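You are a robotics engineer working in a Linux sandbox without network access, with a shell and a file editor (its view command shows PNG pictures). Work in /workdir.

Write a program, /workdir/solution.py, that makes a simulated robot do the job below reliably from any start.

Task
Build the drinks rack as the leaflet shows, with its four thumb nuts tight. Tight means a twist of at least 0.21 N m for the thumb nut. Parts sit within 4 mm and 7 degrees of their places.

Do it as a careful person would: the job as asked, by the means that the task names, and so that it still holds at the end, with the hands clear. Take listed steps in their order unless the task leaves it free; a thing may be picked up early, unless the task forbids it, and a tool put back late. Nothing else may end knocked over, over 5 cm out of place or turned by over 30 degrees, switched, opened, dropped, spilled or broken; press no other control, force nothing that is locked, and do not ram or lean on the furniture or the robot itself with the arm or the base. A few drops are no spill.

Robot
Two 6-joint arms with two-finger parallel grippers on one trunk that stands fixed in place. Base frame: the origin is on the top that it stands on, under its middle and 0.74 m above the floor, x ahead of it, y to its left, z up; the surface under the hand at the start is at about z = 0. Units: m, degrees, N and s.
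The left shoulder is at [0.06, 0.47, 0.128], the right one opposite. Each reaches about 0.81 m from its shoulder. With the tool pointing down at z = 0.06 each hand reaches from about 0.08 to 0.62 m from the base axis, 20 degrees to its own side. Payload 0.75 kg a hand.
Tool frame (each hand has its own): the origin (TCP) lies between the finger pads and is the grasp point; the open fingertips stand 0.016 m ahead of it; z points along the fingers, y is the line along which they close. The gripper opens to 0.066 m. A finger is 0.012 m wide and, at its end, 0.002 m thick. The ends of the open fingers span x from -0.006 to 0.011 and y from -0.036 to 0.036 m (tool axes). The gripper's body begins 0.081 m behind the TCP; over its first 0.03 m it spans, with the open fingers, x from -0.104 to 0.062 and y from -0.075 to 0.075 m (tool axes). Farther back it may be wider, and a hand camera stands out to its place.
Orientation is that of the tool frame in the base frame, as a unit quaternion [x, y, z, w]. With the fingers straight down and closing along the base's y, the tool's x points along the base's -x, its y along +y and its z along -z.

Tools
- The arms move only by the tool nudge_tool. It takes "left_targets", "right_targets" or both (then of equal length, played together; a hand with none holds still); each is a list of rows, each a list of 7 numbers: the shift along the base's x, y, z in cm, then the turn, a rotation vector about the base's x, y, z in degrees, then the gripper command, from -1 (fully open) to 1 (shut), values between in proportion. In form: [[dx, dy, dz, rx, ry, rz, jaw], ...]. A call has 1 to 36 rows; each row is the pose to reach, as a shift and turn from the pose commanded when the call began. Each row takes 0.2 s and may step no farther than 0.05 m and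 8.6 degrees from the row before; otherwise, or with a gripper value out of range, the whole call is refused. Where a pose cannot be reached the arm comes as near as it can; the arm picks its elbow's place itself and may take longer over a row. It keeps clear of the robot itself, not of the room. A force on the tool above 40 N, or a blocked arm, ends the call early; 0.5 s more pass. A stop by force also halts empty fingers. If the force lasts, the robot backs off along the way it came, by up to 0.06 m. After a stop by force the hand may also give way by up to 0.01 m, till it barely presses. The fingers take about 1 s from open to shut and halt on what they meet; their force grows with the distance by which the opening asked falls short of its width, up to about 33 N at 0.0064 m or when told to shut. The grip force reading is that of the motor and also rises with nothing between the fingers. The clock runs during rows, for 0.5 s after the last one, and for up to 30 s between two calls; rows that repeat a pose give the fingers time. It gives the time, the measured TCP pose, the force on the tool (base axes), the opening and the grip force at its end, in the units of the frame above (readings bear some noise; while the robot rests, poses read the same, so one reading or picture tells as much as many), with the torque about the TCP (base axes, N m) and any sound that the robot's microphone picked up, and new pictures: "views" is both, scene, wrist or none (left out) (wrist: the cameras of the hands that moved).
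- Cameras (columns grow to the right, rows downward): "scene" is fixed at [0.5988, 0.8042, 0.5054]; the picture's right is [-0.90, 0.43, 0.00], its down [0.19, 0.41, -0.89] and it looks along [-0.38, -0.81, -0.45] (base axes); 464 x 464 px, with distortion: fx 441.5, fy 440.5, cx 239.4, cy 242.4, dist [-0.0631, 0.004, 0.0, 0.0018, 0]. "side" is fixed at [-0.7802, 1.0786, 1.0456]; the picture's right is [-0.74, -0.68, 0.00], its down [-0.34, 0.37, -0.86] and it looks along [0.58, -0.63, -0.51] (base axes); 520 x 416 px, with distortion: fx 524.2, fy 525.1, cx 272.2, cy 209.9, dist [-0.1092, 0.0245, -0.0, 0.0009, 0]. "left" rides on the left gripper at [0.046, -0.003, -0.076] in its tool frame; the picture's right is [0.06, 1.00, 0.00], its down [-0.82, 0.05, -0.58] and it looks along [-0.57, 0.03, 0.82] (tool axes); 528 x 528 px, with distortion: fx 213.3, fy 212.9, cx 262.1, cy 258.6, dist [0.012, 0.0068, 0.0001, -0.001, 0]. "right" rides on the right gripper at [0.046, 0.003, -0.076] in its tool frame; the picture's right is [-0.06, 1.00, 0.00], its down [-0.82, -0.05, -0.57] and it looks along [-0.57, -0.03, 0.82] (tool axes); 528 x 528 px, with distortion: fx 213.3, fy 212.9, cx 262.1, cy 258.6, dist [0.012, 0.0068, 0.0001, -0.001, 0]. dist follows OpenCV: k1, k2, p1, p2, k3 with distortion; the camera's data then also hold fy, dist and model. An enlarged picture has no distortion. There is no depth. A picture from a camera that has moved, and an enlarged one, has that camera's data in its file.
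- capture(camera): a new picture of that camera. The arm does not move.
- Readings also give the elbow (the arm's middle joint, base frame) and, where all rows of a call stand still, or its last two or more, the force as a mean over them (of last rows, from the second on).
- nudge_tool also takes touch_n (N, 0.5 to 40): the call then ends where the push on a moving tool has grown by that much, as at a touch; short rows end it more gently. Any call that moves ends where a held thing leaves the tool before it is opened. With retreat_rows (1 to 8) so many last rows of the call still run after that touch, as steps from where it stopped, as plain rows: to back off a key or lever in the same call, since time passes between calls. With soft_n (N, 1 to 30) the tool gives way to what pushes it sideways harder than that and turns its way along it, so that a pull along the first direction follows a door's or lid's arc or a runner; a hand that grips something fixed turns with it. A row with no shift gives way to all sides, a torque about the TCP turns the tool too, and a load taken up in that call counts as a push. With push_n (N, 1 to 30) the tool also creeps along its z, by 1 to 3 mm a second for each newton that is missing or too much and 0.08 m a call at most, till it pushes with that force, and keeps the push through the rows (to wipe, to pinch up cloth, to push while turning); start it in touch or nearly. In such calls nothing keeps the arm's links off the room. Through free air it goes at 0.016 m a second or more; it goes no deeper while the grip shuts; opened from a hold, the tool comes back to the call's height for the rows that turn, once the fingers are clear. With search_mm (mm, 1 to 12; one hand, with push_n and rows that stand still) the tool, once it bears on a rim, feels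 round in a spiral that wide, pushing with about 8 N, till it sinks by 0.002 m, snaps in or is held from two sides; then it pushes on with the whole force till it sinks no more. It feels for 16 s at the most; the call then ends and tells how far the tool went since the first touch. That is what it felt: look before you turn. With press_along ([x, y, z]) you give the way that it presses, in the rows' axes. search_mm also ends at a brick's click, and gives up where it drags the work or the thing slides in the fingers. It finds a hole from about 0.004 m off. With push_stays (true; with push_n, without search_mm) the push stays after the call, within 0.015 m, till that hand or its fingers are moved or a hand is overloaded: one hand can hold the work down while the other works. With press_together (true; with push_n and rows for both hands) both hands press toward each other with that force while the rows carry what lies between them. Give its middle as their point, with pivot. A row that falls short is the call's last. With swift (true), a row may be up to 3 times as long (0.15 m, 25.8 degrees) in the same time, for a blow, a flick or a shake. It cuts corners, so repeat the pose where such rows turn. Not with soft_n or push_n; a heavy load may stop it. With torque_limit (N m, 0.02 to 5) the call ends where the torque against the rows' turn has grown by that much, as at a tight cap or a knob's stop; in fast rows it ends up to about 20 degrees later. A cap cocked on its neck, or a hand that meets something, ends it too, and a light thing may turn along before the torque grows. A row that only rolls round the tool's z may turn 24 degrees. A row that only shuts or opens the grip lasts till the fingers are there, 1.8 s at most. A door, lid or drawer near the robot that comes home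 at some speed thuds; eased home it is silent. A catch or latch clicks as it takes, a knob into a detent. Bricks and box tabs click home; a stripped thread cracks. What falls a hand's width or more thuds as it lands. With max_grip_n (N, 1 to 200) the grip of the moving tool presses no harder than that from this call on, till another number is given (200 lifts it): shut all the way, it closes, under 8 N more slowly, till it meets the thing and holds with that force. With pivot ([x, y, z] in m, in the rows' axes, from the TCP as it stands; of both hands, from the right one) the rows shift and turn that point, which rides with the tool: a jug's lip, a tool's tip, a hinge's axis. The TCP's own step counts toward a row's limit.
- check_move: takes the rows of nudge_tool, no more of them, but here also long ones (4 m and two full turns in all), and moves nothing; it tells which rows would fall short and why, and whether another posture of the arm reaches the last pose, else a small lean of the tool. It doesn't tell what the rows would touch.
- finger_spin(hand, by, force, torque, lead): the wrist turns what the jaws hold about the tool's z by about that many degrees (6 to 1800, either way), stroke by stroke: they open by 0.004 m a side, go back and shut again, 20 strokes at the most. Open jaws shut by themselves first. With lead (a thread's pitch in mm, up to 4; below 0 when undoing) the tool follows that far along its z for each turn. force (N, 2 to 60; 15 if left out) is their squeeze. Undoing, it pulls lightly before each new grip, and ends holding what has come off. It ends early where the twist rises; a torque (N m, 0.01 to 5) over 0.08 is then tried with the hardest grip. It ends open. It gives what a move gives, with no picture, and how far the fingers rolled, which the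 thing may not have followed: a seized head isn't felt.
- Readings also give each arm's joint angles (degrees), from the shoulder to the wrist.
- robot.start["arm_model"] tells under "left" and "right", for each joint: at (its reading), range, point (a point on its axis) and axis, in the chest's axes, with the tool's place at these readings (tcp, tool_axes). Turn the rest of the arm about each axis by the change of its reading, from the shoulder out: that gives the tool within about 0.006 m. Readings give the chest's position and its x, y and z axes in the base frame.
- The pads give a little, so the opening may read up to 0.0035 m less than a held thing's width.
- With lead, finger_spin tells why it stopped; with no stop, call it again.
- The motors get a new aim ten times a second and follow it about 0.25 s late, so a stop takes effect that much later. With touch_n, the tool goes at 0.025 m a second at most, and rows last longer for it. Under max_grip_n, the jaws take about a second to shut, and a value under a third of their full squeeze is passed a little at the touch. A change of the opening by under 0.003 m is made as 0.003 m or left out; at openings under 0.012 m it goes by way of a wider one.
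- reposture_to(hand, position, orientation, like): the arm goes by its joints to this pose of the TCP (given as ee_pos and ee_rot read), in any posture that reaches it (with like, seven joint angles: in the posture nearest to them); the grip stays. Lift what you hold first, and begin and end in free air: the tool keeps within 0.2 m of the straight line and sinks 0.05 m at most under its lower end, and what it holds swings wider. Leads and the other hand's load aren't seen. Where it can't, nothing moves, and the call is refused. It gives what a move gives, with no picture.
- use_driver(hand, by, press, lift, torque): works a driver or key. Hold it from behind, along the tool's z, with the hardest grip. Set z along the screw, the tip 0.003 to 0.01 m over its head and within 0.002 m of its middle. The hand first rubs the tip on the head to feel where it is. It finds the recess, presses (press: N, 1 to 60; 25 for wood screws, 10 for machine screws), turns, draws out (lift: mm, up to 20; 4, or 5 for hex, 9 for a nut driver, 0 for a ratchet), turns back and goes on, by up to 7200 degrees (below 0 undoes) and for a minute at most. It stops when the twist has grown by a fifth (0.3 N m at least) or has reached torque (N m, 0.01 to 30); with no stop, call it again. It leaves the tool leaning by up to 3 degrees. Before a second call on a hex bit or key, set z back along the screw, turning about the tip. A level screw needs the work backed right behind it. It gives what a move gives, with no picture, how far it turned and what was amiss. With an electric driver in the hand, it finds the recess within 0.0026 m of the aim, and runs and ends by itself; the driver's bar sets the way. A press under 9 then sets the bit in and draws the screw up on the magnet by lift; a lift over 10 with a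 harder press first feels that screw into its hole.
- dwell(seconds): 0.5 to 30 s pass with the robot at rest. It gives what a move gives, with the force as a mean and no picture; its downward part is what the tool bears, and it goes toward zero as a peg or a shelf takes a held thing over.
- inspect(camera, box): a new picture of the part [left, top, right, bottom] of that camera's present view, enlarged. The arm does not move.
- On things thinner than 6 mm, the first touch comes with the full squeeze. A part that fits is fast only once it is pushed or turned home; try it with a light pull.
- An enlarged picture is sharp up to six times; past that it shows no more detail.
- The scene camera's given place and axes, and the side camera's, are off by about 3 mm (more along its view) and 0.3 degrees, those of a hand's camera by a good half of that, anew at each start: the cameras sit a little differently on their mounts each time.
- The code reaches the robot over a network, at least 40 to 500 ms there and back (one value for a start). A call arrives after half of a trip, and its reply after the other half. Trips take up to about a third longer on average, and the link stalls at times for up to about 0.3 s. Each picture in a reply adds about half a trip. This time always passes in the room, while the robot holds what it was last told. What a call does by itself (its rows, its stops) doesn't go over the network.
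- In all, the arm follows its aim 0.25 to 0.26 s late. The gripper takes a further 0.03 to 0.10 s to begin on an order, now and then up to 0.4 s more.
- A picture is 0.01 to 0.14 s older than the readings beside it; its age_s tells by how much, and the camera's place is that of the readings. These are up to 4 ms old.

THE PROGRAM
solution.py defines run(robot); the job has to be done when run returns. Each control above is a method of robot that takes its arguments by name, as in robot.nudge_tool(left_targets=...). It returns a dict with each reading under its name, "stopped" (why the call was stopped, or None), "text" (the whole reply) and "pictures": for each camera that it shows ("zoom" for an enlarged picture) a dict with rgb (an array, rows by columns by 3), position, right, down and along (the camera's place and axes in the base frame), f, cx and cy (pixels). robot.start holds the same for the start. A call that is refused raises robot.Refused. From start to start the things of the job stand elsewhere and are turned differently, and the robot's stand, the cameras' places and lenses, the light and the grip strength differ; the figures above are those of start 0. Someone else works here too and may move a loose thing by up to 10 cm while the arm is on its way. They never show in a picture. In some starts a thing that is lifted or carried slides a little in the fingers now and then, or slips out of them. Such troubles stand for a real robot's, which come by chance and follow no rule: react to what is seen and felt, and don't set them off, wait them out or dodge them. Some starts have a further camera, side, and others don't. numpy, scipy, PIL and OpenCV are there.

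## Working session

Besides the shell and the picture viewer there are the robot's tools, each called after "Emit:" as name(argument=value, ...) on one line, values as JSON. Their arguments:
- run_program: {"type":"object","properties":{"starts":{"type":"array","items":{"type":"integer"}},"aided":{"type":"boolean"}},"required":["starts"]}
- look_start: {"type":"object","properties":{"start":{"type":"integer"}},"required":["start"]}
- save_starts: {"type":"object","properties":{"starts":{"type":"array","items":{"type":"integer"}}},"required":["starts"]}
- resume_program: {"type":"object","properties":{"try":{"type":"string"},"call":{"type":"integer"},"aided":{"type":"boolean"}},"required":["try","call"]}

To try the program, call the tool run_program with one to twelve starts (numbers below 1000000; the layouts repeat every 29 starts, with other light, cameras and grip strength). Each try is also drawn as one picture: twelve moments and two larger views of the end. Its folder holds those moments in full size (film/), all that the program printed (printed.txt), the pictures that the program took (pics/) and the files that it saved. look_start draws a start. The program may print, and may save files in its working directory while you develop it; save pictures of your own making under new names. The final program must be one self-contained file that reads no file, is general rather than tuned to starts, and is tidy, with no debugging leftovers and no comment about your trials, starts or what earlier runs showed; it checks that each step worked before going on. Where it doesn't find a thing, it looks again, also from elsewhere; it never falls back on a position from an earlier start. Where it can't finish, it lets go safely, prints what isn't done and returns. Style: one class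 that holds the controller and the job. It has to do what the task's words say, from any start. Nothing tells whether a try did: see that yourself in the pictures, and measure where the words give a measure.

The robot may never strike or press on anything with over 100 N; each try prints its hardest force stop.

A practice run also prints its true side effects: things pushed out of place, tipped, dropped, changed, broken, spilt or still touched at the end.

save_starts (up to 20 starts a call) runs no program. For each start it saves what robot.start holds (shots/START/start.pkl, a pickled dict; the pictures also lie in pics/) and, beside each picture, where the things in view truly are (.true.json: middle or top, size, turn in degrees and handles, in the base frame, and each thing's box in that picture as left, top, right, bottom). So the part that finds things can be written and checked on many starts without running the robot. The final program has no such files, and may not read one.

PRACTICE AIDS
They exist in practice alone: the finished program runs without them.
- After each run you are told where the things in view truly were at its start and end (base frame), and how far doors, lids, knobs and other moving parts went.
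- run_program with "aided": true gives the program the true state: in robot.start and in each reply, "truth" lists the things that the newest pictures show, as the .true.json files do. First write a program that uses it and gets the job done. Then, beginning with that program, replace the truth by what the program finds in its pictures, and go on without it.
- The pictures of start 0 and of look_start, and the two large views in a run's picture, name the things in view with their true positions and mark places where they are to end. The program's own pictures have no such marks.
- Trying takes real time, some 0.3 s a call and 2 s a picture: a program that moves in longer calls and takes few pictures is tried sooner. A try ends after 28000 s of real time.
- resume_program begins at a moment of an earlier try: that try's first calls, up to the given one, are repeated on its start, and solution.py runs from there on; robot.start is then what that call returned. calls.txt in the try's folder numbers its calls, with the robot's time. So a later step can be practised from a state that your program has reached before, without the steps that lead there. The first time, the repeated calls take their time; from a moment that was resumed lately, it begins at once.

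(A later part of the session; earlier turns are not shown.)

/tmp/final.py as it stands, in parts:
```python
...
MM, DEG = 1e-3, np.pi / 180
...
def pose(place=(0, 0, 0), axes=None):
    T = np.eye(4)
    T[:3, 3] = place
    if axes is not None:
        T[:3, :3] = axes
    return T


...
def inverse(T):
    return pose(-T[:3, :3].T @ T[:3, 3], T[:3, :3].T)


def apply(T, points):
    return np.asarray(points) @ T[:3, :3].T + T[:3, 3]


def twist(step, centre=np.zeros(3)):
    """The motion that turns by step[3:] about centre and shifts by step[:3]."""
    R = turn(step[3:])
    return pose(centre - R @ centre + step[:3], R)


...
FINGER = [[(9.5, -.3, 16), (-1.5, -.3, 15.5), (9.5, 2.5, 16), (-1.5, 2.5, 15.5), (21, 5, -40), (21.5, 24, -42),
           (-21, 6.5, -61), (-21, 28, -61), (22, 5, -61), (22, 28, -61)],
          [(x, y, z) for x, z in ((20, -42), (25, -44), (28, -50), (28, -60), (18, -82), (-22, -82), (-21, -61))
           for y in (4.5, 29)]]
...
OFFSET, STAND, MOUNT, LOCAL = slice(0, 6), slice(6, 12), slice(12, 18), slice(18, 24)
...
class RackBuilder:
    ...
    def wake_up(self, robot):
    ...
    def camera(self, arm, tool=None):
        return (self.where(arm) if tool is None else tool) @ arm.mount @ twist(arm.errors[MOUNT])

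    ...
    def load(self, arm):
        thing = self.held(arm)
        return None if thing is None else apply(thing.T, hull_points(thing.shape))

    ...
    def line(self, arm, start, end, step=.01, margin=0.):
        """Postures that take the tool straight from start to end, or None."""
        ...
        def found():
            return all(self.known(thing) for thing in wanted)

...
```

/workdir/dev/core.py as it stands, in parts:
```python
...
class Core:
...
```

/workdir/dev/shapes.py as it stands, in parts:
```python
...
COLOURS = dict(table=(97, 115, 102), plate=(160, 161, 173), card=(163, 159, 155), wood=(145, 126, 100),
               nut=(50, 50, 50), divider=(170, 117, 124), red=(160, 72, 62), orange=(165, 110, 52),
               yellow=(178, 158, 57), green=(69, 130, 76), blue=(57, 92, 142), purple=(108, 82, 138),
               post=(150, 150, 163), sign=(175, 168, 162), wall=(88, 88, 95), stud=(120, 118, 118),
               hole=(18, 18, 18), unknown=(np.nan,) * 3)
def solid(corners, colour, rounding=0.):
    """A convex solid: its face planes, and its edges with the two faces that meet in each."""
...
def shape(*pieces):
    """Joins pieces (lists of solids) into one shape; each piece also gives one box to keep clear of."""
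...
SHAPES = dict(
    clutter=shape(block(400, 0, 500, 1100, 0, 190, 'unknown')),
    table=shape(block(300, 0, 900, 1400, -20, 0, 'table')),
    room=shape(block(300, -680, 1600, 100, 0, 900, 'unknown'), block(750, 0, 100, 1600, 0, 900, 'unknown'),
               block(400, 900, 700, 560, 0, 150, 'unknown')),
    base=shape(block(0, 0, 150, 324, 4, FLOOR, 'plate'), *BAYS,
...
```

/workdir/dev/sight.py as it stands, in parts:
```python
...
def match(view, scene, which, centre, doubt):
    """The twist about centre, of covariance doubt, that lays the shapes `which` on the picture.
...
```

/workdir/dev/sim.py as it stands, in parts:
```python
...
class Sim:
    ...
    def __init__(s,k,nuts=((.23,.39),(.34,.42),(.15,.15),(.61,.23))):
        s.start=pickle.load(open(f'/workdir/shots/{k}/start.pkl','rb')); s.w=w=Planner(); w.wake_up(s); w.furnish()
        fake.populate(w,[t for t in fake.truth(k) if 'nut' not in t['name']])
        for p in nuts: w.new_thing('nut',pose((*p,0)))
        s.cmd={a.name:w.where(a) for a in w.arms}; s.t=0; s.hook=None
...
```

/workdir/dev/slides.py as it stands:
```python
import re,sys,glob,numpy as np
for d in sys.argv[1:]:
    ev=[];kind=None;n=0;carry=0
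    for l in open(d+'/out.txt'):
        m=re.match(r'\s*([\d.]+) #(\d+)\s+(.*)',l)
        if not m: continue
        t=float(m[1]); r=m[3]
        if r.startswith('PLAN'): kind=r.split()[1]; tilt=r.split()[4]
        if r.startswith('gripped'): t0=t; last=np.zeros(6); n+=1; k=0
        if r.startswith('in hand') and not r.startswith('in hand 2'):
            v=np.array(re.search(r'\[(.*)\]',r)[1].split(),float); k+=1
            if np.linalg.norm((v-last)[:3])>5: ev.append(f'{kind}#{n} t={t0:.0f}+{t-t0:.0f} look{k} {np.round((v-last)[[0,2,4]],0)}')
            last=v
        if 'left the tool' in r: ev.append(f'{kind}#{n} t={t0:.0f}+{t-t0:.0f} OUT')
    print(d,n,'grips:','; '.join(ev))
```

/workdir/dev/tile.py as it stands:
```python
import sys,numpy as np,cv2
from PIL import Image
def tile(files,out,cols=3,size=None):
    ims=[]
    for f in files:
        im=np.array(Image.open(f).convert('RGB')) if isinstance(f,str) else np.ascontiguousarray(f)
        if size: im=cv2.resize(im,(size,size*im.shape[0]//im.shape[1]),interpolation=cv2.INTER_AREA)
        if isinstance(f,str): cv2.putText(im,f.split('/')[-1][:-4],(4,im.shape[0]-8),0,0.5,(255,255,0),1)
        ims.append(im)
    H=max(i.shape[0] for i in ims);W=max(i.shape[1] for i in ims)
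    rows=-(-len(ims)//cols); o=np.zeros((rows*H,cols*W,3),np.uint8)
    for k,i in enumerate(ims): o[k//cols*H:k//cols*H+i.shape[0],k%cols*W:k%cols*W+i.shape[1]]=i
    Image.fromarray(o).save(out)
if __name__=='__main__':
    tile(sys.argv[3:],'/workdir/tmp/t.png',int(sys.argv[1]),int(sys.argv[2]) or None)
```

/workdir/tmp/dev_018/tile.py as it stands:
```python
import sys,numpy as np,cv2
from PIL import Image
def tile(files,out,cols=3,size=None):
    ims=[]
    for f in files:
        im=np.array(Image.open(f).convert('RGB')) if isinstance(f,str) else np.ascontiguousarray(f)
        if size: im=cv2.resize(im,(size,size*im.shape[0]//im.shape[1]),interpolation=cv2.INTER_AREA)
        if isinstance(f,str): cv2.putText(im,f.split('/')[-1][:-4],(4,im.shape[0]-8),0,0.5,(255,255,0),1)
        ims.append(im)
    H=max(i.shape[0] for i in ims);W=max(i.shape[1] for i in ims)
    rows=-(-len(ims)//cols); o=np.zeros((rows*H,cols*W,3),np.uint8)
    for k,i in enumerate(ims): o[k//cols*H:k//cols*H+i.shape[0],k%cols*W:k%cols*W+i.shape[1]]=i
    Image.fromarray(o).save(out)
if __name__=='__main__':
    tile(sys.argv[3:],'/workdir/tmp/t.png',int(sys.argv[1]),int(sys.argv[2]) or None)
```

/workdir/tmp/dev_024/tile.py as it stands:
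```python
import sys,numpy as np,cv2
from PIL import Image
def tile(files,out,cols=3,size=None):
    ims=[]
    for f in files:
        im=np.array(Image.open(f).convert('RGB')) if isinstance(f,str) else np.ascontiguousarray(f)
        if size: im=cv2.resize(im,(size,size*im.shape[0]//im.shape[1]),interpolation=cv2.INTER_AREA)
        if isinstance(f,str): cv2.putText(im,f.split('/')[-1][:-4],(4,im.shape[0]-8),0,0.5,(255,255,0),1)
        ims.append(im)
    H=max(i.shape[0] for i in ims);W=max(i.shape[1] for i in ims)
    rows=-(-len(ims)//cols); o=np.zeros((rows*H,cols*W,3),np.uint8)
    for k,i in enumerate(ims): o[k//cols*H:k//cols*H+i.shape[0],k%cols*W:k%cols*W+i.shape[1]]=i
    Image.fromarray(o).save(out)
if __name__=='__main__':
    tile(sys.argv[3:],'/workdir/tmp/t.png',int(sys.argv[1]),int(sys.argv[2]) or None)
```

```bash
cd /workdir; python3 dev/slides.py runs/025_start* runs/01[5-8]_start* 2>&1 | cut -c1-420; grep -h " W " runs/026_start9/out.txt | cut -c1-200
```

```text
runs/025_start0 19 grips: post#7 t=327+3 look1 [ 8. 27.  0.]; post#8 t=369+3 look1 [ 0. 10.  0.]
runs/025_start1 14 grips: nut#11 t=590+261 OUT
runs/025_start10 13 grips: 
runs/025_start11 1 grips: 
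runs/025_start12 13 grips: divider#5 t=254+9 look1 [-3.  4. -7.]; deck#10 t=490+16 look2 [-1.  7.  0.]
runs/025_start13 14 grips: nut#11 t=600+193 OUT; nut#12 t=852+265 OUT; nut#12 t=852+281 OUT; nut#12 t=852+304 OUT; nut#12 t=852+326 OUT; nut#14 t=1292+265 OUT; nut#14 t=1292+287 OUT; nut#14 t=1292+309 OUT; nut#14 t=1292+333 OUT
runs/025_start14 11 grips: 
runs/025_start2 11 grips: post#9 t=552+4 look1 [-1. -5. -0.]
runs/025_start4 12 grips: deck#10 t=480+17 look2 [-1.  7. -1.]; nut#11 t=541+4 OUT
runs/025_start6 12 grips: deck#10 t=547+3 OUT; nut#12 t=664+325 OUT; nut#12 t=664+352 OUT; nut#12 t=664+378 OUT; nut#12 t=664+442 OUT; nut#12 t=664+470 OUT
runs/025_start8 11 grips: green#1 t=106+2 look1 [ 0.  9. -0.]; divider#4 t=222+19 look1 [ 1.  5. -1.]; nut#11 t=620+252 OUT
runs/025_start9 10 grips: post#6 t=314+28 look3 [15. 13. -0.]; post#8 t=406+10 look2 [-2.  6.  1.]; post#8 t=406+24 look3 [ 2. -5. -1.]; deck#10 t=490+12 OUT
Traceback (most recent call last):
  File "/workdir/dev/slides.py", line 11, in <module>
    v=np.array(re.search(r'\[(.*)\]',r)[1].split(),float); k+=1
ValueError: could not convert string to float: '-0.09]'
 493.5 #15 W 0 [312.66 291.68 134.21] [([0.359, 0.284, 0.112], 0.0, 1)] [0.7, 0.5, -5.6]
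 495.3 #17 W 4 [313.64 290.22 193.08] [([0.36, 0.282, 0.171], 0.0, 2)] [0.5, 0.2, -6.8]
 497.0 #19 W 8 [312.49 291.09 249.84] [([0.359, 0.283, 0.228], 0.0, 1)] [0.6, 1.3, -6.5]
 498.9 #21 W 12 [367.6  267.03 293.35] [([0.417, 0.25, 0.279], -8.0, 11)] [-3.1, 2.6, -6.5]
 500.7 #23 W 16 [418.65 255.67 348.27] [([0.467, 0.231, 0.345], -15.0, 22)] [-4.3, 2.1, -7.9]
 502.4 #25 W 20 [460.42 252.71 406.34] [([0.506, 0.223, 0.414], -23.0, 34)] [-4.1, 1.7, -8.9]
 504.2 #27 W 24 [492.16 259.18 470.82] [([0.537, 0.222, 0.481], -34.0, 44)] [-5.2, 2.8, -10.2]
 506.0 #29 W 28 [498.82 220.33 463.64] [([0.538, 0.175, 0.471], -49.0, 43)] [-4.8, 3.1, -10.1]
 507.8 #31 W 32 [469.14 143.16 382.96] [([0.498, 0.092, 0.376], -62.0, 27)] [-6.7, 4.5, -10.8]
 509.7 #33 W 36 [421.81  77.44 307.23] [([0.436, 0.024, 0.285], -76.0, 12)] [-3.3, 4.9, -7.5]
 511.4 #35 W 40 [362.63  35.96 245.34] [([0.362, -0.013, 0.216], -89.0, 2)] [-0.5, 2.2, -3.8]
 512.8 #37 W 44 [356.84  32.95 236.89] [([0.355, -0.015, 0.206], -91.0, 3)] [-0.3, 1.2, -3.5]
```

```bash
cd /workdir; grep -n -A8 "W 40" runs/026_start9/out.txt | cut -c1-220; grep -n -B3 -A5 "left the tool" runs/025_start9/out.txt | cut -c1-220 | head -20;  grep -n -B6 -A12 "left the tool" runs/025_start6/out.txt | cut -c1-200 | head -34
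```

```text
21: 511.4 #35 W 40 [362.63  35.96 245.34] [([0.362, -0.013, 0.216], -89.0, 2)] [-0.5, 2.2, -3.8]
22- 512.8 #37 W 44 [356.84  32.95 236.89] [([0.355, -0.015, 0.206], -91.0, 3)] [-0.3, 1.2, -3.5]
23- 517.7 #39   pic97 right base score 0.73 n 410 surprise 0.5 [ 0.22  0.35  0.32 -0.02  0.02  0.02] 
24- 517.7 #39   pic97 right post score 0.89 n 64 surprise 0.6 [-0.17  0.02  0.14 -0.03 -0.23  0.16] 
25- 517.7 #39   pic97 right post score 0.57 n 115 surprise 0.9 [-0.    0.28  0.07 -0.08  0.03  0.09] REJECT
26- 517.7 #39   pic97 right deck score 0.55 n 840 surprise 4.3 [-0.31 -8.63  5.02 -0.83 -0.63  0.36] REJECT
27- 517.7 #39   TRUTH deck est-true [-2.52  4.79  9.88] yaw 0.6 tilt 0.3 4
28- 517.7 #39   in hand [-0.44 -0.01 -0.42 -0.29  0.29 -0.02]
29- 517.7 #40   pic98 left deck score 0.68 n 748 surprise 3.1 [ 0.22 -8.79  8.12  0.36  0.18  0.08] 
501- 492.1 #335   pic96 left deck score 0.86 n 745 surprise 0.5 [ 0.1  -0.55 -0.38  0.31  0.16  0.3 ] 
502- 492.1 #335   TRUTH deck est-true [-5.07  5.71  0.48] yaw 0.7 tilt 1.4 1
503- 492.1 #335   in hand [ 0.27 -0.    0.18 -0.28  0.15  0.15]
504: 501.1 #337   REPLY left stopped in row 1 (left hand): the held thing left the tool; the commanded pose is now the measured one ['heard: thud, thud']
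505- 502.7 #338 TROUBLE the deck slipped out of the fingers
506- 514.9 #344   pic97 left base score 0.66 n 483 surprise 1.5 [-2.57 -0.46 -0.65  0.1   0.27 -0.32] 
507- 514.9 #344   pic97 left tray score 0.85 n 275 surprise 0.3 [-0.13 -0.29 -0.5  -0.01 -0.13  0.11] 
508- 514.9 #344   peak base 0.45145756 0.49800000000000055 0.024000000000000687 4.0
509- 514.9 #344   pic97 left deck score 0.16 n 601 surprise 2.4 [-8.68  0.84  1.17 -0.01 -3.86  2.67] 
475- 536.8 #315   pic93 left deck score 0.85 n 836 surprise 0.6 [ 0.32  0.64  0.29  0.02  0.07 -0.04] 
476- 536.8 #315   TRUTH deck est-true [ 2.53 -5.18  0.07] yaw -0.6 tilt 0.0 0
477- 539.7 #317   pic94 left deck score 0.86 n 900 surprise 0.2 [-0.05  0.2   0.26 -0.02 -0.02 -0.01] 
478- 539.7 #317   TRUTH deck est-true [ 2.56 -4.91  0.08] yaw -0.6 tilt 0.0 0
479- 544.0 #320   lined up [-0.24 -0.85 -0.74 -0.06 -0.06  0.03]
480- 547.3 #322   gripped 0.0117 23.9 [ 0.07 -0.22  0.93  0.02  0.02  0.05]
481: 550.5 #324   REPLY left stopped in row 3 (left hand): the held thing left the tool; the commanded pose is now the measured one []
482- 552.4 #325 TROUBLE the deck slipped out of the fingers
483- 561.3 #331   peak base 0.66043824 0.39400000000000046 0.2480000000000009 92.0
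484- 561.3 #331   pic95 left deck score 0.74 n 1106 surprise 1.2 [ 2.1   2.56  3.7  -0.02  1.81 -1.25] 
485- 561.3 #331   pic95 left deck score 0.52 n 1152 surprise 1.3 [ 2.21  2.86  3.98 -0.02  1.78 -1.25] 
486- 561.3 #331   pic95 left deck score 0.74 n 1106 surprise 1.2 [ 2.1   2.56  3.7  -0.02  1.81 -1.25] 
487- 561.3 #331 PLAN deck left tilt 30 0.012 3.5 False [392.51 252.77  -0.  ] [308.39 -69.76 153.02]
488- 565.9 #333   pic96 left deck score 0.84 n 825 surprise 0.5 [-0.05  0.36  0.13  0.01 -0.02 -0.  ] 
489- 565.9 #333   TRUTH deck est-true [ 2.52 -5.1   0.04] yaw -0.8 tilt 0.0 0
490- 568.8 #335   pic97 left deck score 0.07 n 918 surprise 1.1 [-2.    0.49  1.33 -0.17 -0.17 -0.06] REJECT
491- 568.8 #335 TROUBLE the deck is not where it was
492- 572.2 #337   peak base 0.6119559 0.4500000000000005 0.22800000000000087 92.0
493- 572.2 #337   pic98 left deck score 0.79 n 992 surprise 1.1 [ 0.71  0.75  1.52 -0.05  2.01 -1.35] 
--
612- 955.7 #524   pic132 left nut score 0.74 n 202 surprise 0.5 [ 0.17  0.39 -0.01 -0.11 -0.1  -0.05] 
613- 960.9 #527   SCREW height -0.81 miss [-0.44  0.03 -0.77  0.09  0.09  0.14] 0.0264
614- 968.6 #528     roll 62.5 [ 0.77 -0.37 -0.32] 0.0265 [-0.06, 0.09, 0.23]
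615- 970.7 #529 TROUBLE a nut does not get tight
616- 980.1 #535   pic133 left nut score 0.79 n 148 surprise 0.9 [ 0.05 -0.75  0.58 -0.25  0.1  -0.09] 
617- 985.3 #537   SCREW height -1.56 miss [ 0.66 -0.66  1.39 -1.59 -0.55  0.24] 0.0264
618: 989.3 #538   REPLY left stopped in row 14 (left hand): the held thing left the tool; the commanded pose is now the measured one []
619- 991.2 #539     roll 127.6 [11.78  5.35  8.68] 0.0 [0.03, 0.06, 0.07]
620- 997.2 #542   pic134 left nut score 0.19 n 196 surprise 4.3 [-3.6   1.49  1.4  -0.09  0.12  0.23] REJECT
621- 997.2 #542 TROUBLE a nut is not on its stud
622-1004.5 #547   pic135 left nut score 0.74 n 188 surprise 3.7 [-4.4   5.15 -0.41  1.26 -0.2   0.02] 
623-1012.5 #551   SCREW height 1.62 miss [ 1.16 -0.   -1.34 -0.26 -0.15  0.2 ] 0.0264
624:1015.7 #552   REPLY left stopped in row 9 (left hand): the held thing left the tool; the commanded pose is now the measured one []
625-1017.7 #553     roll 82.0 [-16.47  -3.29  -0.21] 0.0 [-0.03, -0.02, 0.01]
```

```bash
cd /workdir; for r in 12 4 14; do echo "=== $r"; awk '/PLAN deck/{f=1} /PLAN nut/{f=0} f' runs/025_start$r/out.txt | grep -vE "post score|base score" | cut -c1-170 | head -48; done
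```

```text
=== 12
 473.8 #349 PLAN deck left tilt -10 0.012 0.8 False [406.9  311.35   0.03] [360.51 -15.98 153.  ]
 481.8 #352   pic103 left deck score 0.80 n 869 surprise 0.9 [ 0.35 -0.   -0.5   0.11 -0.04  0.01] 
 481.8 #352   TRUTH deck est-true [ 2.07 -0.53  0.1 ] yaw -0.6 tilt 0.1 0
 484.1 #354   pic104 left deck score 0.83 n 791 surprise 0.4 [-0.34 -0.13 -0.15  0.13  0.04  0.04] 
 484.1 #354   TRUTH deck est-true [ 1.69 -0.46  0.11] yaw -0.6 tilt 0.2 0
 487.0 #357   lined up [-0.01 -0.31  0.68 -0.06  0.18  0.09]
 489.5 #359   gripped 0.0117 28.9 [ 0.28  0.43 -0.3   0.13  0.03  0.1 ]
 491.9 #362   pic105 left deck score 0.85 n 652 surprise 1.6 [ 0.28  0.49  0.98  0.05 -0.71 -0.21] 
 491.9 #362   TRUTH deck est-true [ 1.9  -0.36  0.11] yaw 0.1 tilt 1.4 1
 491.9 #362   in hand [-1.08  0.32 -0.34  0.67 -0.11  0.22]
 505.6 #366   pic106 right deck score 0.80 n 952 surprise 2.6 [ 0.02 -6.18  4.08 -0.58 -0.02  0.09] 
 505.6 #366   TRUTH deck est-true [ 0.79 -0.63 -0.42] yaw 0.1 tilt 1.1 2
 505.6 #366   in hand [-2.23  0.32  6.29  0.96  0.19  0.31]
 505.6 #367   pic107 left deck score 0.79 n 718 surprise 2.1 [-0.09 -0.17  0.37 -0.02 -0.32  0.11] 
 505.6 #367   in hand 2 [-2.16  0.31  6.5   1.13  0.17  0.5 ]
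 507.7 #369   pic108 right deck score 0.82 n 960 surprise 1.4 [ 0.31  0.22  0.13 -0.22  0.16  0.25] 
 507.7 #369   TRUTH deck est-true [ 0.4  -0.53 -0.44] yaw -0.6 tilt 0.4 1
 507.7 #369   in hand [-2.24  0.3   6.07  1.35  0.05  0.53]
 507.7 #370   pic109 left deck score 0.81 n 725 surprise 1.1 [-0.08 -0.17  0.08  0.03 -0.18 -0.06] 
 507.7 #370   in hand 2 [-2.15  0.27  6.08  1.49  0.07  0.57]
 510.7 #373   lined up [-0.09  0.29 -1.63  0.08  0.19  0.1 ]
 514.4 #377   lined up [-0.33 -0.34  0.08  0.18  0.08  0.32]
 517.7 #381   lined up [-0.13  0.09 -0.34  0.09 -0.04  0.1 ]
 518.9 #382   entered [ 0.04 -0.75  9.04 -0.03 -0.14  0.05] [5.5, -8.7, -2.4]
 520.5 #383   seated [-1.26  0.53  0.75 -0.39  0.1   0.09] [2.6, -4.3, -2.5]
 520.5 #384   pic110 right deck score 0.81 n 1038 surprise 1.3 [ 0.09  0.21  0.56 -0.36  0.12 -0.22] 
 520.5 #384   TRUTH deck est-true [ 0.45 -1.1  -0.24] yaw -0.0 tilt 0.3 0
 520.5 #384   in hand [-2.19  0.24  5.92  1.64  0.4   0.48]
 520.5 #385   pic111 left deck score 0.82 n 723 surprise 0.7 [ 0.01  0.02 -0.05 -0.04 -0.08 -0.09] 
 520.5 #385   in hand 2 [-2.2   0.24  5.8   1.73  0.36  0.46]
 520.5 #385   short [-0.28  1.75  1.5  -0.28  0.06  0.38]
 525.7 #389   pic112 right deck score 0.82 n 1082 surprise 1.1 [ 0.96  0.51 -0.12 -0.13  0.06 -0.19] 
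 525.7 #389   TRUTH deck est-true [ 0.76 -1.29 -0.5 ] yaw -0.2 tilt 0.2 0
 525.7 #389   placed [-0.68  0.62  0.5   0.04 -0.18  0.13]
 525.7 #389 SAVED 389
=== 4
 462.6 #325 PLAN deck left tilt 10 0.012 0.9 False [351.86 272.84   0.03] [356.78 -14.19 153.01]
 471.7 #328   pic95 left deck score 0.80 n 756 surprise 0.9 [ 1.26  0.17 -0.41 -0.   -0.05  0.06] 
 471.7 #328   TRUTH deck est-true [-2.42  0.76  0.1 ] yaw -0.2 tilt 0.0 0
 474.1 #330   pic96 left deck score 0.85 n 781 surprise 1.0 [-0.02  0.11 -0.52 -0.02 -0.03 -0.03] 
 474.1 #330   TRUTH deck est-true [-2.48  0.55  0.23] yaw -0.2 tilt 0.0 0
 477.3 #333   lined up [-0.56  0.04 -0.28 -0.06 -0.16  0.2 ]
 480.0 #335   gripped 0.0118 32.7 [-0.76  0.25  0.22  0.26 -0.14 -0.13]
 482.5 #338   pic97 left deck score 0.84 n 631 surprise 0.9 [-0.4   0.97  0.9  -0.2   0.16  0.07] 
 482.5 #338   TRUTH deck est-true [-3.14  0.98  0.59] yaw -0.4 tilt 1.3 1
 482.5 #338   in hand [-1.03 -0.21  0.16 -0.17  0.08 -0.03]
 497.4 #342   pic98 right deck score 0.68 n 842 surprise 4.2 [-0.91 -5.71  4.99 -1.01 -0.59  0.39] 
 497.4 #342   TRUTH deck est-true [-2.97  0.96 -0.56] yaw -0.9 tilt 1.3 3
 497.4 #342   in hand [-1.85 -0.25  7.01 -0.46 -0.8   0.4 ]
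 497.4 #343   pic99 left deck score 0.60 n 687 surprise 2.9 [ 0.08 -1.64  0.35  0.15  0.32 -0.08] REJECT
 497.4 #343   in hand 2 [-1.85 -0.25  7.01 -0.46 -0.8   0.4 ]
 499.8 #345   pic100 right deck score 0.72 n 841 surprise 1.6 [ 0.06 -0.63  0.75 -0.23 -0.06  0.28] 
 499.8 #345   TRUTH deck est-true [-3.25  1.01 -0.86] yaw -1.6 tilt 0.5 2
 499.8 #345   in hand [-2.12 -0.25  7.66 -0.63 -0.88  0.57]
 499.8 #346   pic101 left deck score 0.56 n 690 surprise 1.7 [ 0.09 -1.24 -0.19  0.3   0.05  0.12] REJECT
 499.8 #346   in hand 2 [-2.12 -0.25  7.66 -0.63 -0.88  0.57]
 503.7 #349   lined up [-1.99  0.25 -0.49  0.08  0.25 -0.28]
 507.5 #353   lined up [-0.61  0.72  0.03  0.19  0.14 -0.16]
 511.2 #357   lined up [-0.16 -0.78  0.01 -0.06  0.14  0.05]
 512.4 #358   entered [ 0.12  1.26  7.94  0.18 -0.09  0.04] [5.9, -8.8, -0.7]
 514.1 #359   seated [-1.49  0.05 -0.41 -0.29  0.24  0.1 ] [3.1, -6.2, -1.3]
 514.1 #360   pic102 right deck score 0.81 n 845 surprise 1.9 [ 0.28  0.94 -1.47 -0.21  0.37 -0.13] 
 514.1 #360   TRUTH deck est-true [-3.2   1.72 -0.62] yaw -0.8 tilt 0.3 0
 514.1 #360   in hand [-1.41 -0.31  5.84 -0.87 -1.01  0.35]
 514.1 #361   pic103 left deck score 0.89 n 683 surprise 2.6 [ 0.15 -0.2  -0.48  0.02  0.52  0.09] 
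 514.1 #361   in hand 2 [-0.98 -0.26  5.39 -1.27 -0.95  0.17]
 514.1 #361   short [-2.41 -0.24  1.73  0.03  0.18  0.57]
 519.5 #365   pic104 right deck score 0.81 n 954 surprise 0.8 [ 0.04  0.55 -0.41 -0.06  0.45 -0.35] 
 519.5 #365   TRUTH deck est-true [-3.4   0.81 -0.37] yaw -0.8 tilt 0.1 0
 519.5 #365   placed [-0.06 -0.02  0.63 -0.02 -0.1   0.56]
 519.5 #365 SAVED 365
=== 14
 426.6 #324 PLAN deck left tilt -10 0.012 0.8 False [367.25 290.03   0.02] [367.54 -14.47 153.03]
 434.8 #327   pic93 left deck score 0.77 n 896 surprise 1.0 [ 0.56  0.32 -0.44  0.13 -0.08  0.24] 
 434.8 #327   TRUTH deck est-true [7.52 0.92 0.09] yaw 0.1 tilt 0.1 0
 437.1 #329   pic94 left deck score 0.79 n 814 surprise 1.1 [ 0.31 -1.3  -0.06  0.04  0.22 -0.37] 
 437.1 #329   TRUTH deck est-true [ 7.97  2.02 -0.03] yaw 0.5 tilt 0.1 0
 440.1 #332   lined up [-0.25  0.65 -0.74 -0.06 -0.02 -0.07]
 442.6 #334   gripped 0.0118 33.3 [ 1.46 -0.61  2.07  0.02 -0.43 -0.02]
 444.9 #337   pic95 left deck score 0.85 n 672 surprise 1.1 [-0.35  1.26  1.13 -0.02 -0.44 -0.43] 
 444.9 #337   TRUTH deck est-true [7.71 0.84 0.34] yaw -0.0 tilt 1.3 1
 444.9 #337   in hand [-1.52 -0.08  1.87  0.59 -0.08 -0.1 ]
 463.2 #341   pic96 right deck score 0.82 n 940 surprise 1.1 [-0.19 -0.49  0.1  -0.26  0.11  0.03] 
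 463.2 #341   TRUTH deck est-true [ 7.97  0.91 -0.57] yaw 0.4 tilt 1.7 2
 463.2 #341   in hand [-1.53 -0.01  2.14  0.78 -0.02 -0.13]
 463.2 #342   pic97 left deck score 0.86 n 614 surprise 1.1 [-0.06 -0.06 -0.27  0.03  0.02 -0.16] 
 463.2 #342   in hand 2 [-1.45 -0.04  1.91  0.85 -0.   -0.23]
 464.8 #344   pic98 right deck score 0.81 n 983 surprise 1.6 [-1.03 -1.23  0.48 -0.11 -0.03  0.09] 
 464.8 #344   TRUTH deck est-true [ 8.1  -0.   -2.15] yaw -0.3 tilt 0.2 0
 464.8 #344   in hand [-0.73  0.05  3.35  0.96 -0.02 -0.19]
 464.8 #345   pic99 left deck score 0.84 n 653 surprise 2.7 [-0.04  1.37 -0.86 -0.    0.06 -0.08] 
 464.8 #345   in hand 2 [-1.32  0.04  2.15  0.96 -0.05 -0.27]
 467.6 #348   lined up [ 1.4   1.29 -1.34  0.09 -0.14  0.15]
 471.1 #352   lined up [ 0.08  0.1  -0.97  0.13 -0.03 -0.31]
 474.6 #356   lined up [ 0.99  0.32  0.26 -0.04 -0.02  0.37]
 475.8 #357   entered [ 0.35 -0.63 13.69 -0.61 -0.35  0.11] [5.7, -7.2, -0.6]
 477.4 #358   entered [-2.37 -2.38  8.49 -0.32  0.68 -0.33] [-3.4, 5.2, -3.6]
 478.9 #359   seated [-1.95 -1.37  7.77 -1.18  0.01  0.07] [1.1, -1.8, -0.5]
 478.9 #360   pic100 right deck score 0.72 n 1007 surprise 1.7 [ 0.67  1.96 -1.28 -0.97 -1.03 -1.49] 
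 478.9 #360   TRUTH deck est-true [ 7.05 -0.18  1.5 ] yaw 0.0 tilt 2.4 3
 478.9 #360   in hand [-1.86 -0.01 -0.27  0.82  1.99 -0.15]
 478.9 #361   pic101 left deck score 0.78 n 672 surprise 1.4 [ 0.07 -0.51  0.39 -0.06  0.18  0.03] 
 478.9 #361   in hand 2 [-1.71  0.01  0.36  0.68  1.95 -0.21]
 478.9 #361   short [-0.96 -0.51 10.12 -1.42 -1.85 -0.11]
 481.4 #363   pic102 right deck score 0.82 n 961 surprise 1.0 [-0.24 -1.66  0.84 -0.24 -0.16 -0.03] 
 481.4 #363   TRUTH deck est-true [ 7.61  0.36 -0.19] yaw -0.2 tilt 0.2 0
 481.4 #363   in hand [-1.73  0.01  2.06  0.78  2.19 -0.14]
 481.4 #364   pic103 left deck score 0.81 n 704 surprise 0.5 [-0.   -0.13 -0.12 -0.1   0.03  0.  ] 
 481.4 #364   in hand 2 [-1.57  0.02  2.06  0.76  2.1  -0.15]
 483.3 #366   pic104 right deck score 0.82 n 951 surprise 0.6 [-0.14  0.22  0.18 -0.05  0.1   0.17] 
 483.3 #366   TRUTH deck est-true [ 7.09  0.19 -0.85] yaw -0.3 tilt 0.4 0
 483.3 #366   in hand [-1.27  0.02  1.9   0.84  1.96 -0.14]
 483.3 #367   pic105 left deck score 0.82 n 701 surprise 0.5 [-0.01  0.15  0.19 -0.04  0.05  0.02] 
 483.3 #367   in hand 2 [-1.46  0.01  2.    0.8   1.92 -0.15]
 486.2 #370   lined up [ 0.18 -0.17 -0.36 -0.07  0.26  0.01]
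 489.6 #374   lined up [ 0.48  0.73 -2.24  0.39  0.14 -0.07]
 493.5 #378   lined up [-0.7  -1.2  -1.66  0.06  0.26 -0.21]
 494.7 #379   entered [ 0.84 -0.69 13.22 -0.45 -0.41  0.23] [4.7, -6.8, 1.4]
 496.0 #380   entered [-1.47  0.25  7.47 -0.32  0.51  0.24] [0.2, -1.3, 5.5]
 497.6 #381   seated [-1.46 -1.21  8.3  -1.11 -0.29 -0.15] [1.3, -1.9, 1.1]
```

```bash
cd /workdir; python3 dev/tile.py 3 420 runs/025_start0/fit1{09,10,11,12,13,14}.jpg; grep -h "gripped" runs/025_start*/out.txt | awk '{print $4,$5}' | awk '$1>0.026&&$1<0.028{printf "%s ",$2}'; ls runs/025_start0/ | grep -v fit; sed -n 368,402p runs/025_start0/calls.txt | cut -c1-150
```

```text
32.8 32.8 33.0 32.8 32.8 33.4 33.5 33.4 33.1 32.6 32.0 33.4 31.6 25.7 25.8 26.5 29.1 28.9 28.9 33.4 33.3 32.4 32.5 33.1 27.8 32.7 32.8 23.7 29.9 calls.txt
film
film.png
out.txt
pics
printed.txt
solution.py
state101.pkl
state1086.pkl
state127.pkl
state156.pkl
state180.pkl
state214.pkl
state240.pkl
state265.pkl
state298.pkl
state338.pkl
state405.pkl
state75.pkl
368 546.2 s nudge_tool
369 546.4 s inspect
370 549.1 s nudge_tool
371 551.0 s nudge_tool
372 552.5 s nudge_tool
373 554.2 s dwell
374 556.5 s nudge_tool
375 558.4 s nudge_tool
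376 558.7 s inspect
377 559.9 s nudge_tool
378 561.8 s nudge_tool
379 569.7 s nudge_tool
380 571.6 s nudge_tool
381 574.2 s nudge_tool
382 575.0 s nudge_tool
383 575.2 s inspect
384 577.3 s nudge_tool
385 578.8 s nudge_tool
386 580.0 s nudge_tool
387 581.1 s nudge_tool
388 581.3 s inspect
389 583.7 s nudge_tool
390 585.5 s nudge_tool
391 586.9 s nudge_tool
392 588.6 s dwell
393 590.7 s nudge_tool
394 593.0 s nudge_tool
395 593.1 s inspect
396 594.2 s nudge_tool
397 595.1 s nudge_tool
398 596.0 s nudge_tool
399 597.8 s nudge_tool
400 599.4 s nudge_tool
401 601.1 s dwell
402 603.2 s nudge_tool
```

View /workdir/tmp/t.png

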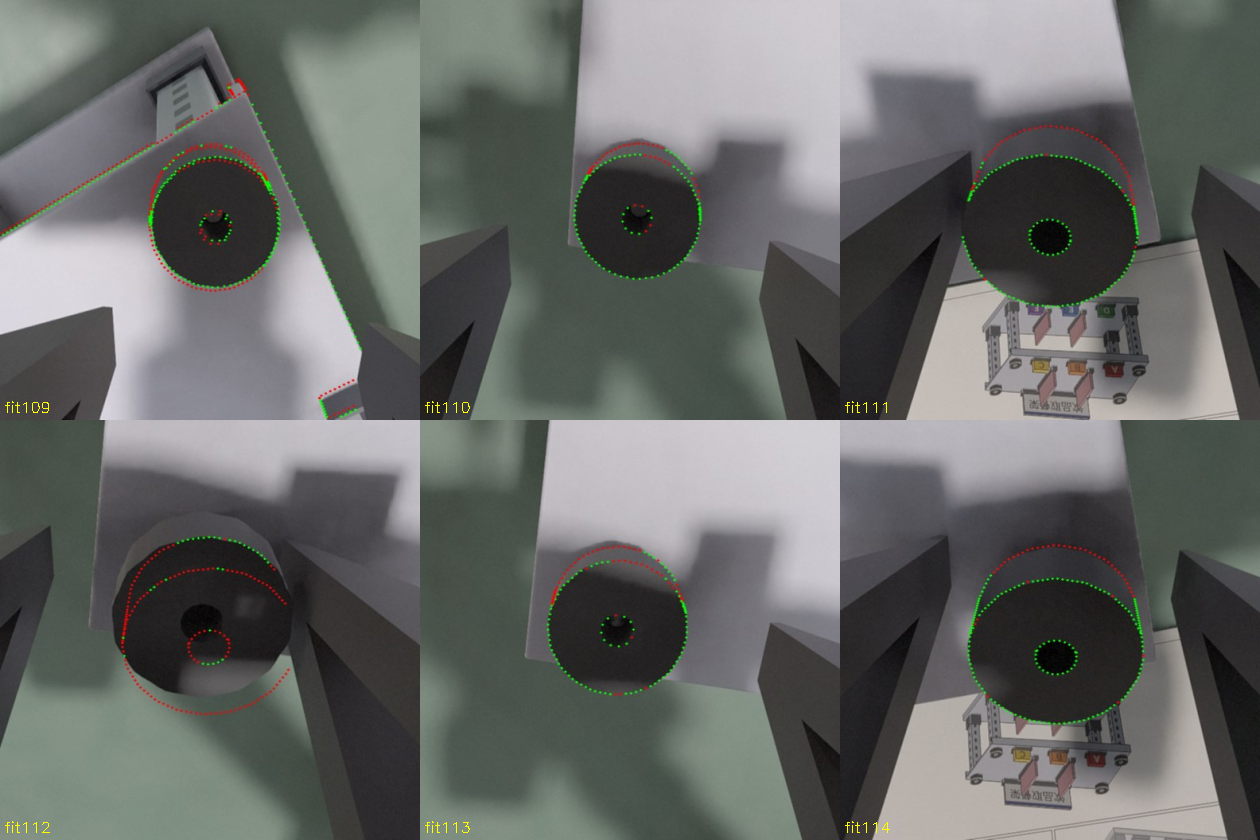

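```bash
cd /workdir/dev; cat > /tmp/m.py <<'E'
import sys,glob,pickle; sys.path.insert(0,'/workdir/dev')
from devlog import *
for k in (0,1,2,4,6,8,9,10,12,13,14):
    fs=sorted(glob.glob(f'/workdir/runs/025_start{k}/state*.pkl'),key=lambda f:int(f.split('state')[-1][:-4]))
    d=pickle.load(open(fs[min(9,len(fs)-1)],'rb'))
    for a in d['arms']:
        sd=np.sqrt(np.diag(d['doubt']))[a.states]
        print(k,a.name[0],'mount(tool axes)',a.mount[:3,:3]@a.errors[MOUNT][:3]*1000,'sd',sd[MOUNT][:3]*1000,'rot',a.errors[MOUNT][3:]/DEG,'off',a.errors[OFFSET]/DEG)
E
python3 /tmp/m.py; ls ../runs/025_start0/pics | sed -n '1,6p;215,232p'
```

```text
0 l mount(tool axes) [ 3.03  0.46 -0.53] sd [0.3  0.59 0.59] rot [-0.16 -0.02 -0.02] off [ 0.23  0.2  -0.24  0.78  1.73  3.15]
0 r mount(tool axes) [-0.39 -0.69  1.62] sd [0.16 0.35 0.37] rot [-0.06 -0.02  0.05] off [ 1.18 -0.02 -0.28 -3.3   0.48 -1.76]
1 l mount(tool axes) [ 0.73 -0.24  0.84] sd [0.24 0.46 0.43] rot [-0.23 -0.07  0.09] off [ 1.23  0.09 -0.54 -4.99  0.46  0.75]
1 r mount(tool axes) [ 0.27 -0.19  0.7 ] sd [0.17 0.31 0.29] rot [-0.09 -0.02  0.15] off [-0.53 -0.04 -0.14  0.8   0.08  0.77]
2 l mount(tool axes) [-0.76 -1.    2.5 ] sd [0.22 0.4  0.39] rot [-0.2  -0.06 -0.04] off [-0.18  0.25 -0.45  2.76  0.59  1.01]
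2 r mount(tool axes) [ 0.76  0.68 -0.98] sd [0.17 0.28 0.29] rot [-0.08  0.06 -0.  ] off [-0.19 -0.33 -0.05  2.14 -2.08 -0.23]
4 l mount(tool axes) [-0.76  0.16  1.1 ] sd [0.24 0.48 0.46] rot [ 0.06 -0.08 -0.04] off [-0.35  0.09  0.03  0.47 -0.13  1.61]
4 r mount(tool axes) [ 2.24 -0.85  1.01] sd [0.18 0.33 0.29] rot [ 0.09 -0.06  0.02] off [-0.54  0.37  0.3   1.76  2.09 -2.24]
6 l mount(tool axes) [0.16 0.47 0.08] sd [0.3  0.55 0.68] rot [-0.02 -0.07  0.05] off [-0.88  0.51 -0.94 -0.01 -1.24 -0.09]
6 r mount(tool axes) [-1.39  2.16  2.16] sd [0.16 0.37 0.43] rot [-0.17  0.06  0.07] off [-0.49 -0.47 -0.08 -0.51  3.17 -0.73]
8 l mount(tool axes) [ 1.11  0.19 -0.42] sd [0.22 0.42 0.43] rot [0.09 0.02 0.16] off [ 0.04  0.21 -0.14 -0.53 -3.22  0.02]
8 r mount(tool axes) [-1.2  -2.2  -0.79] sd [0.16 0.28 0.3 ] rot [-0.24  0.02 -0.05] off [-0.38  0.56 -1.    0.46 -0.34 -3.43]
9 l mount(tool axes) [ 0.92  0.46 -0.5 ] sd [0.16 0.27 0.29] rot [-0.02  0.1   0.05] off [-0.63  0.21 -0.15  3.77  1.02  2.99]
9 r mount(tool axes) [-4.31  0.99  2.45] sd [0.14 0.23 0.26] rot [-0.07  0.02  0.04] off [-0.39  0.5  -0.32  2.94  0.97 -1.4 ]
10 l mount(tool axes) [-1.04 -2.67  2.66] sd [0.21 0.36 0.41] rot [-0.01  0.01 -0.08] off [ 0.04  0.24 -0.1   1.67 -0.17  1.3 ]
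10 r mount(tool axes) [ 1.37 -1.4   1.28] sd [0.19 0.3  0.31] rot [-0.24  0.01  0.09] off [ 0.34 -0.07  0.19  0.28 -2.76  2.08]
12 l mount(tool axes) [ 1.85 -1.93 -0.99] sd [0.23 0.33 0.34] rot [0.13 0.16 0.02] off [ 0.33  0.19  0.03 -1.62 -1.16  1.15]
12 r mount(tool axes) [-0.    1.04  0.2 ] sd [0.16 0.32 0.3 ] rot [-0.14  0.17  0.02] off [-0.89  0.04  0.21  2.42 -0.04 -2.06]
13 l mount(tool axes) [ 0.44 -1.3  -0.17] sd [0.22 0.43 0.42] rot [ 0.02  0.14 -0.08] off [ 0.14  0.47 -0.84  0.19  2.03 -1.19]
13 r mount(tool axes) [-0.63 -0.74 -0.29] sd [0.17 0.32 0.3 ] rot [-0.22 -0.05  0.03] off [ 0.42 -0.23 -0.26 -1.28  0.13 -2.25]
14 l mount(tool axes) [ 1.7   0.77 -1.12] sd [0.22 0.38 0.41] rot [-0.01  0.01 -0.04] off [ 0.23  0.18 -0.37 -0.3  -1.24 -1.58]
14 r mount(tool axes) [-0.02  1.48  0.83] sd [0.18 0.28 0.3 ] rot [-0.21  0.01 -0.02] off [ 0.07 -0.19 -0.58  0.19 -1.94  1.14]
000_left.json
000_left.png
000_right.json
000_right.png
000_scene.json
000_scene.png
183_zoom.json
183_zoom.png
185_zoom.json
185_zoom.png
197_zoom.json
197_zoom.png
198_zoom.json
198_zoom.png
204_zoom.json
204_zoom.png
205_zoom.json
205_zoom.png
209_zoom.json
209_zoom.png
212_zoom.json
212_zoom.png
221_zoom.json
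221_zoom.png
```

```bash
cd /workdir/dev; cat > /tmp/m.py <<'E'
import sys,glob,pickle,json; sys.path.insert(0,'/workdir/dev')
from devlog import *
from tile import tile
ims=[]
for k,n in ((0,'left'),(9,'right'),(10,'left'),(6,'left'),(4,'right'),(12,'left')):
    fs=sorted(glob.glob(f'/workdir/runs/025_start{k}/state*.pkl'),key=lambda f:int(f.split('state')[-1][:-4]))
    d=pickle.load(open(fs[min(9,len(fs)-1)],'rb')); a=d[n]
    im=cv2.imread(f'/workdir/runs/025_start{k}/pics/000_{n}.png')[...,::-1]; j=json.load(open(f'/workdir/runs/025_start{k}/pics/000_{n}.json'))
    K=np.array([[j['f'] if 'f' in j else j['fx'],0,j['cx']],[0,j['fy'],j['cy']],[0,0,1]])
    for side in (-1,1):
        Z=9; P=(np.array(FINGER[0])*[1,side,1]+[0,side*33,0])*MM
        def pr(M): return cv2.projectPoints(apply(inverse(M),P),np.zeros(3),np.zeros(3),K,np.array(j['dist'],float))[0][:,0]
        p0=pr(a.mount); p1=pr(a.mount@twist(a.errors[MOUNT])); c=(p0[0]-[23,12]).astype(int)
        crop=cv2.resize((255*(im[c[1]:c[1]+46,c[0]:c[0]+46]/255.)**.6).astype(np.uint8),None,fx=Z,fy=Z,interpolation=cv2.INTER_CUBIC)
        for p,col in((p0,(255,0,0)),(p1,(0,255,0))):
            u=((p-c+.5)*Z-.5).astype(int)
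            for i,jj in((0,1),(0,2),(0,4),(2,5),(1,6)): cv2.line(crop,tuple(u[i].tolist()),tuple(u[jj].tolist()),col,1)
        cv2.putText(crop,f'{k} {n}',(5,20),0,.6,(255,255,0),1); ims.append(crop)
tile(ims,'/workdir/tmp/t.png',4,330)
E
python3 /tmp/m.py
```

```text
(no output)
```

View /workdir/tmp/t.png

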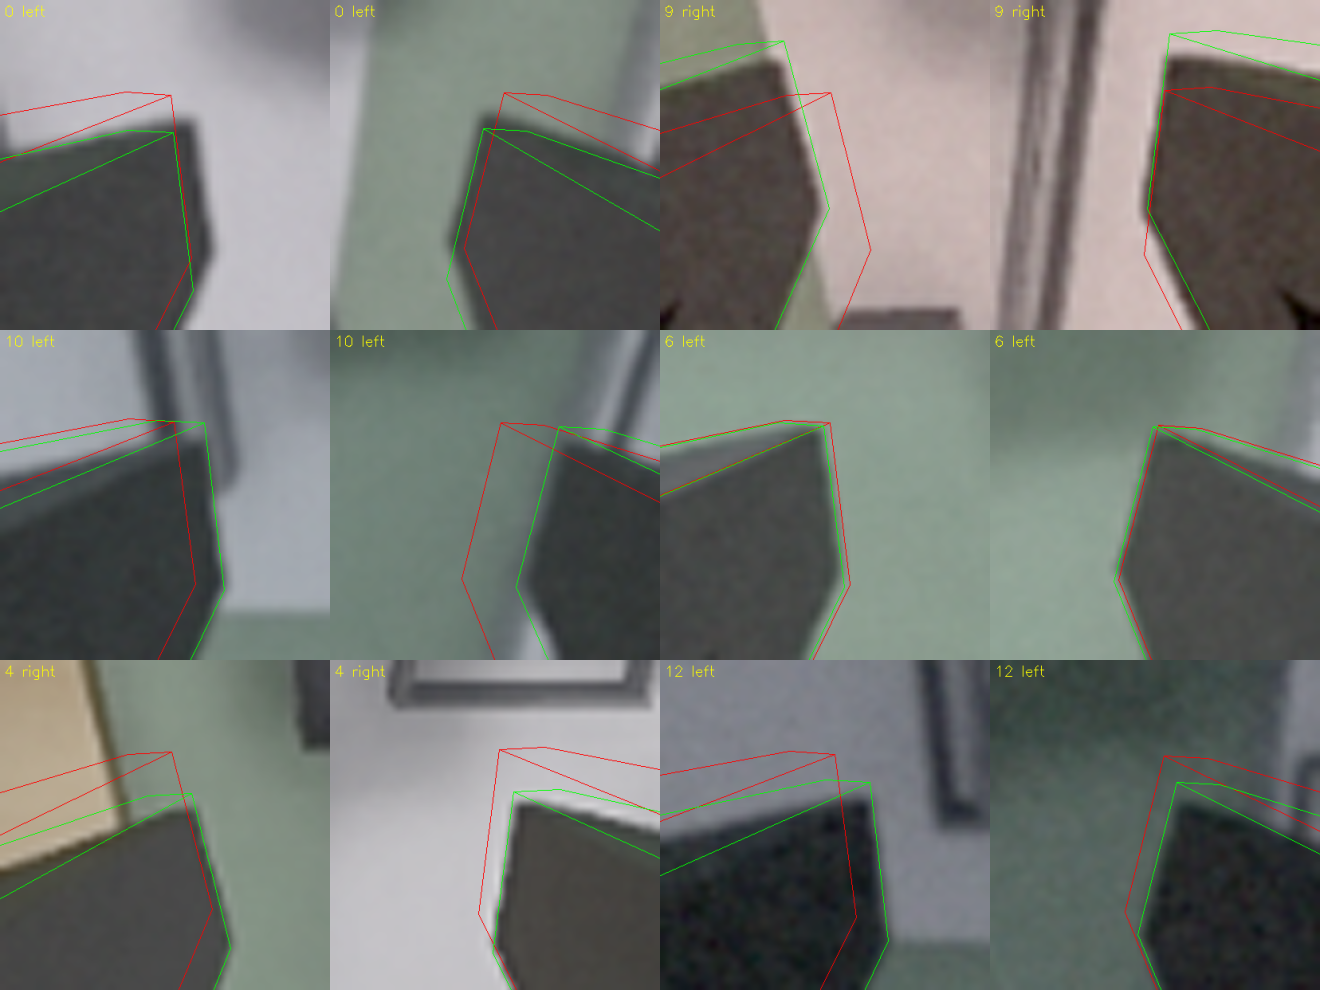

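```bash
cd /workdir/dev; cat > /tmp/m.py <<'E'
import sys,glob,pickle,json; sys.path.insert(0,'/workdir/dev')
from devlog import *
import shapes
from scipy.optimize import least_squares
from tile import tile
COLOURS['finger']=(45,45,45)
def tips(p):
    xa,xb,zb,yi,fx,fy,bx,by=p
    pts=[(xa,yi,16),(xb,yi,zb),(xa,yi+2.3,16),(xb,yi+2.3,zb),(xa+fx,yi+1.3,1),(xa+fx,yi+2.3+fy,1),(xb-bx,yi+by,1),(xb-bx,yi+2.3+fy,1)]
    rest=[(x,y,min(z,3)) for x,y,z in pts[4:]]+FINGER[0][4:]
    return {s:shape([solid(np.array(pts)*[1,s,1],'finger')],[solid(np.array(rest)*[1,s,1],'unknown')]) for s in(-1,1)}
class R: pass
data=[]
for f in sorted(glob.glob('/workdir/shots/*/start.pkl'),key=lambda f:int(f.split('/')[-2])):
    r=R(); r.start=pickle.load(open(f,'rb')); s=Core(); s.wake_up(r)
    for a in s.arms:
        p=r.start['pictures'][a.name]; j=json.load(open(f.replace('start.pkl',f'pics/000_{a.name}.json')))
        K=np.array([[p['f'],0,p['cx']],[0,j['fy'],p['cy']],[0,0,1]]); K2=K.copy(); K2[1,1]=p['f']
        im=cv2.undistort(p['rgb'],K,np.array(j['dist'],float),None,K2)
        v=Record(f=p['f'],centre=np.array([p['cx'],p['cy']]),size=np.array([528,528]),up=s.camera(a)[2,:3],image=cv2.GaussianBlur(im.astype(np.float32),(0,0),.6)+8,rgb=im)
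        data.append((f.split('/')[-2],a.name,v,a.mount,s.camera(a),a.width))
import sight; sight.POINT_GAP=2
def fit(p,d):
    F=tips(p); _,_,v,M,C,w=d
    sc=[(F[s],inverse(M)@pose((0,s*w/2,0))) for s in(-1,1)]+[(SHAPES['table'],inverse(C))]
    return match(v,sc,[0,1],np.zeros(3),np.diag(np.r_[[2*MM]*3,[.2*DEG]*3]**2))
p=np.array([9.5,-1.5,15.5,-.3,3.1,5.8,3.8,1.3])
fits=[fit(p,d) for d in data]
S=np.array([d[3][:3,:3]@-f.step[:3] for d,f in zip(data,fits)])*1000
print(np.array([f.score for f in fits]),[f.count for f in fits][:5]); print(np.median(S,0),S.std(0))
for d,f,x in zip(data,fits,S):
    if int(d[0]) in(0,1,2,4,6,8,9,10,12,13,14): print(d[0],d[1],round(f.score,2),x)
ims=[]
for d,f in list(zip(data,fits))[:6]:
  for side in(0,1):
    u=f.edge.at; m=(u[:,0]>264)==side; c=(u[m].mean(0)-25).astype(int); Z=8
    crop=cv2.resize((255*(d[2].rgb[c[1]:c[1]+50,c[0]:c[0]+50]/255.)**.6).astype(np.uint8),None,fx=Z,fy=Z,interpolation=cv2.INTER_CUBIC)
    for x,ok in zip(u[m],f.edge.found[m]): cv2.circle(crop,tuple(((x-c+.5)*Z-.5).astype(int).tolist()),2,(0,255,0) if ok else (255,0,0),-1)
    ims.append(crop)
tile(ims,'/workdir/tmp/t.png',4,330)
E
python3 /tmp/m.py
```

```text
[0.95 0.99 0.94 0.98 0.9  0.96 0.91 0.81 0.88 0.97 0.95 0.97 0.99 0.89 0.98 0.95 0.89 0.84 0.96 0.99 0.87 0.88 0.98 0.84 0.97 0.88 0.98 0.98 0.91 0.94 0.97 0.85 0.9  0.99 0.99 0.9  0.94 0.85 0.97
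 0.98 0.97 0.92 0.93 0.96 0.91 0.96 0.95 0.99 0.92 0.88 0.94 0.92 0.81 0.84 0.99 0.9  0.98 1.  ] [92, 98, 96, 97, 100]
[ 0.49 -0.04  1.19] [1.59 1.17 1.63]
0 left 0.95 [ 2.82 -0.17 -2.82]
0 right 0.99 [-0.44 -0.67  2.37]
1 left 0.94 [ 0.51 -0.61  1.79]
1 right 0.98 [0.21 0.01 1.2 ]
2 left 0.9 [-1.99 -1.24  4.17]
2 right 0.96 [0.78 0.92 0.21]
4 left 0.88 [0.17 0.49 3.32]
4 right 0.97 [ 3.08 -1.    1.48]
6 left 0.99 [0.09 0.4  0.97]
6 right 0.89 [-0.84  2.18  2.75]
8 left 0.89 [1.49 0.72 1.87]
8 right 0.84 [-1.02 -2.15  0.18]
9 left 0.96 [0.81 0.94 0.49]
9 right 0.99 [-3.39  1.3   3.42]
10 left 0.87 [-0.5  -2.65  3.88]
10 right 0.88 [ 1.11 -1.44  2.97]
12 left 0.97 [ 2.88 -1.61  0.29]
12 right 0.88 [0.   1.13 1.59]
13 left 0.98 [ 0.74 -1.32  0.43]
13 right 0.98 [-0.81 -0.81  0.42]
14 left 0.91 [ 2.6   0.98 -2.38]
14 right 0.94 [-0.32  1.2   2.18]
```

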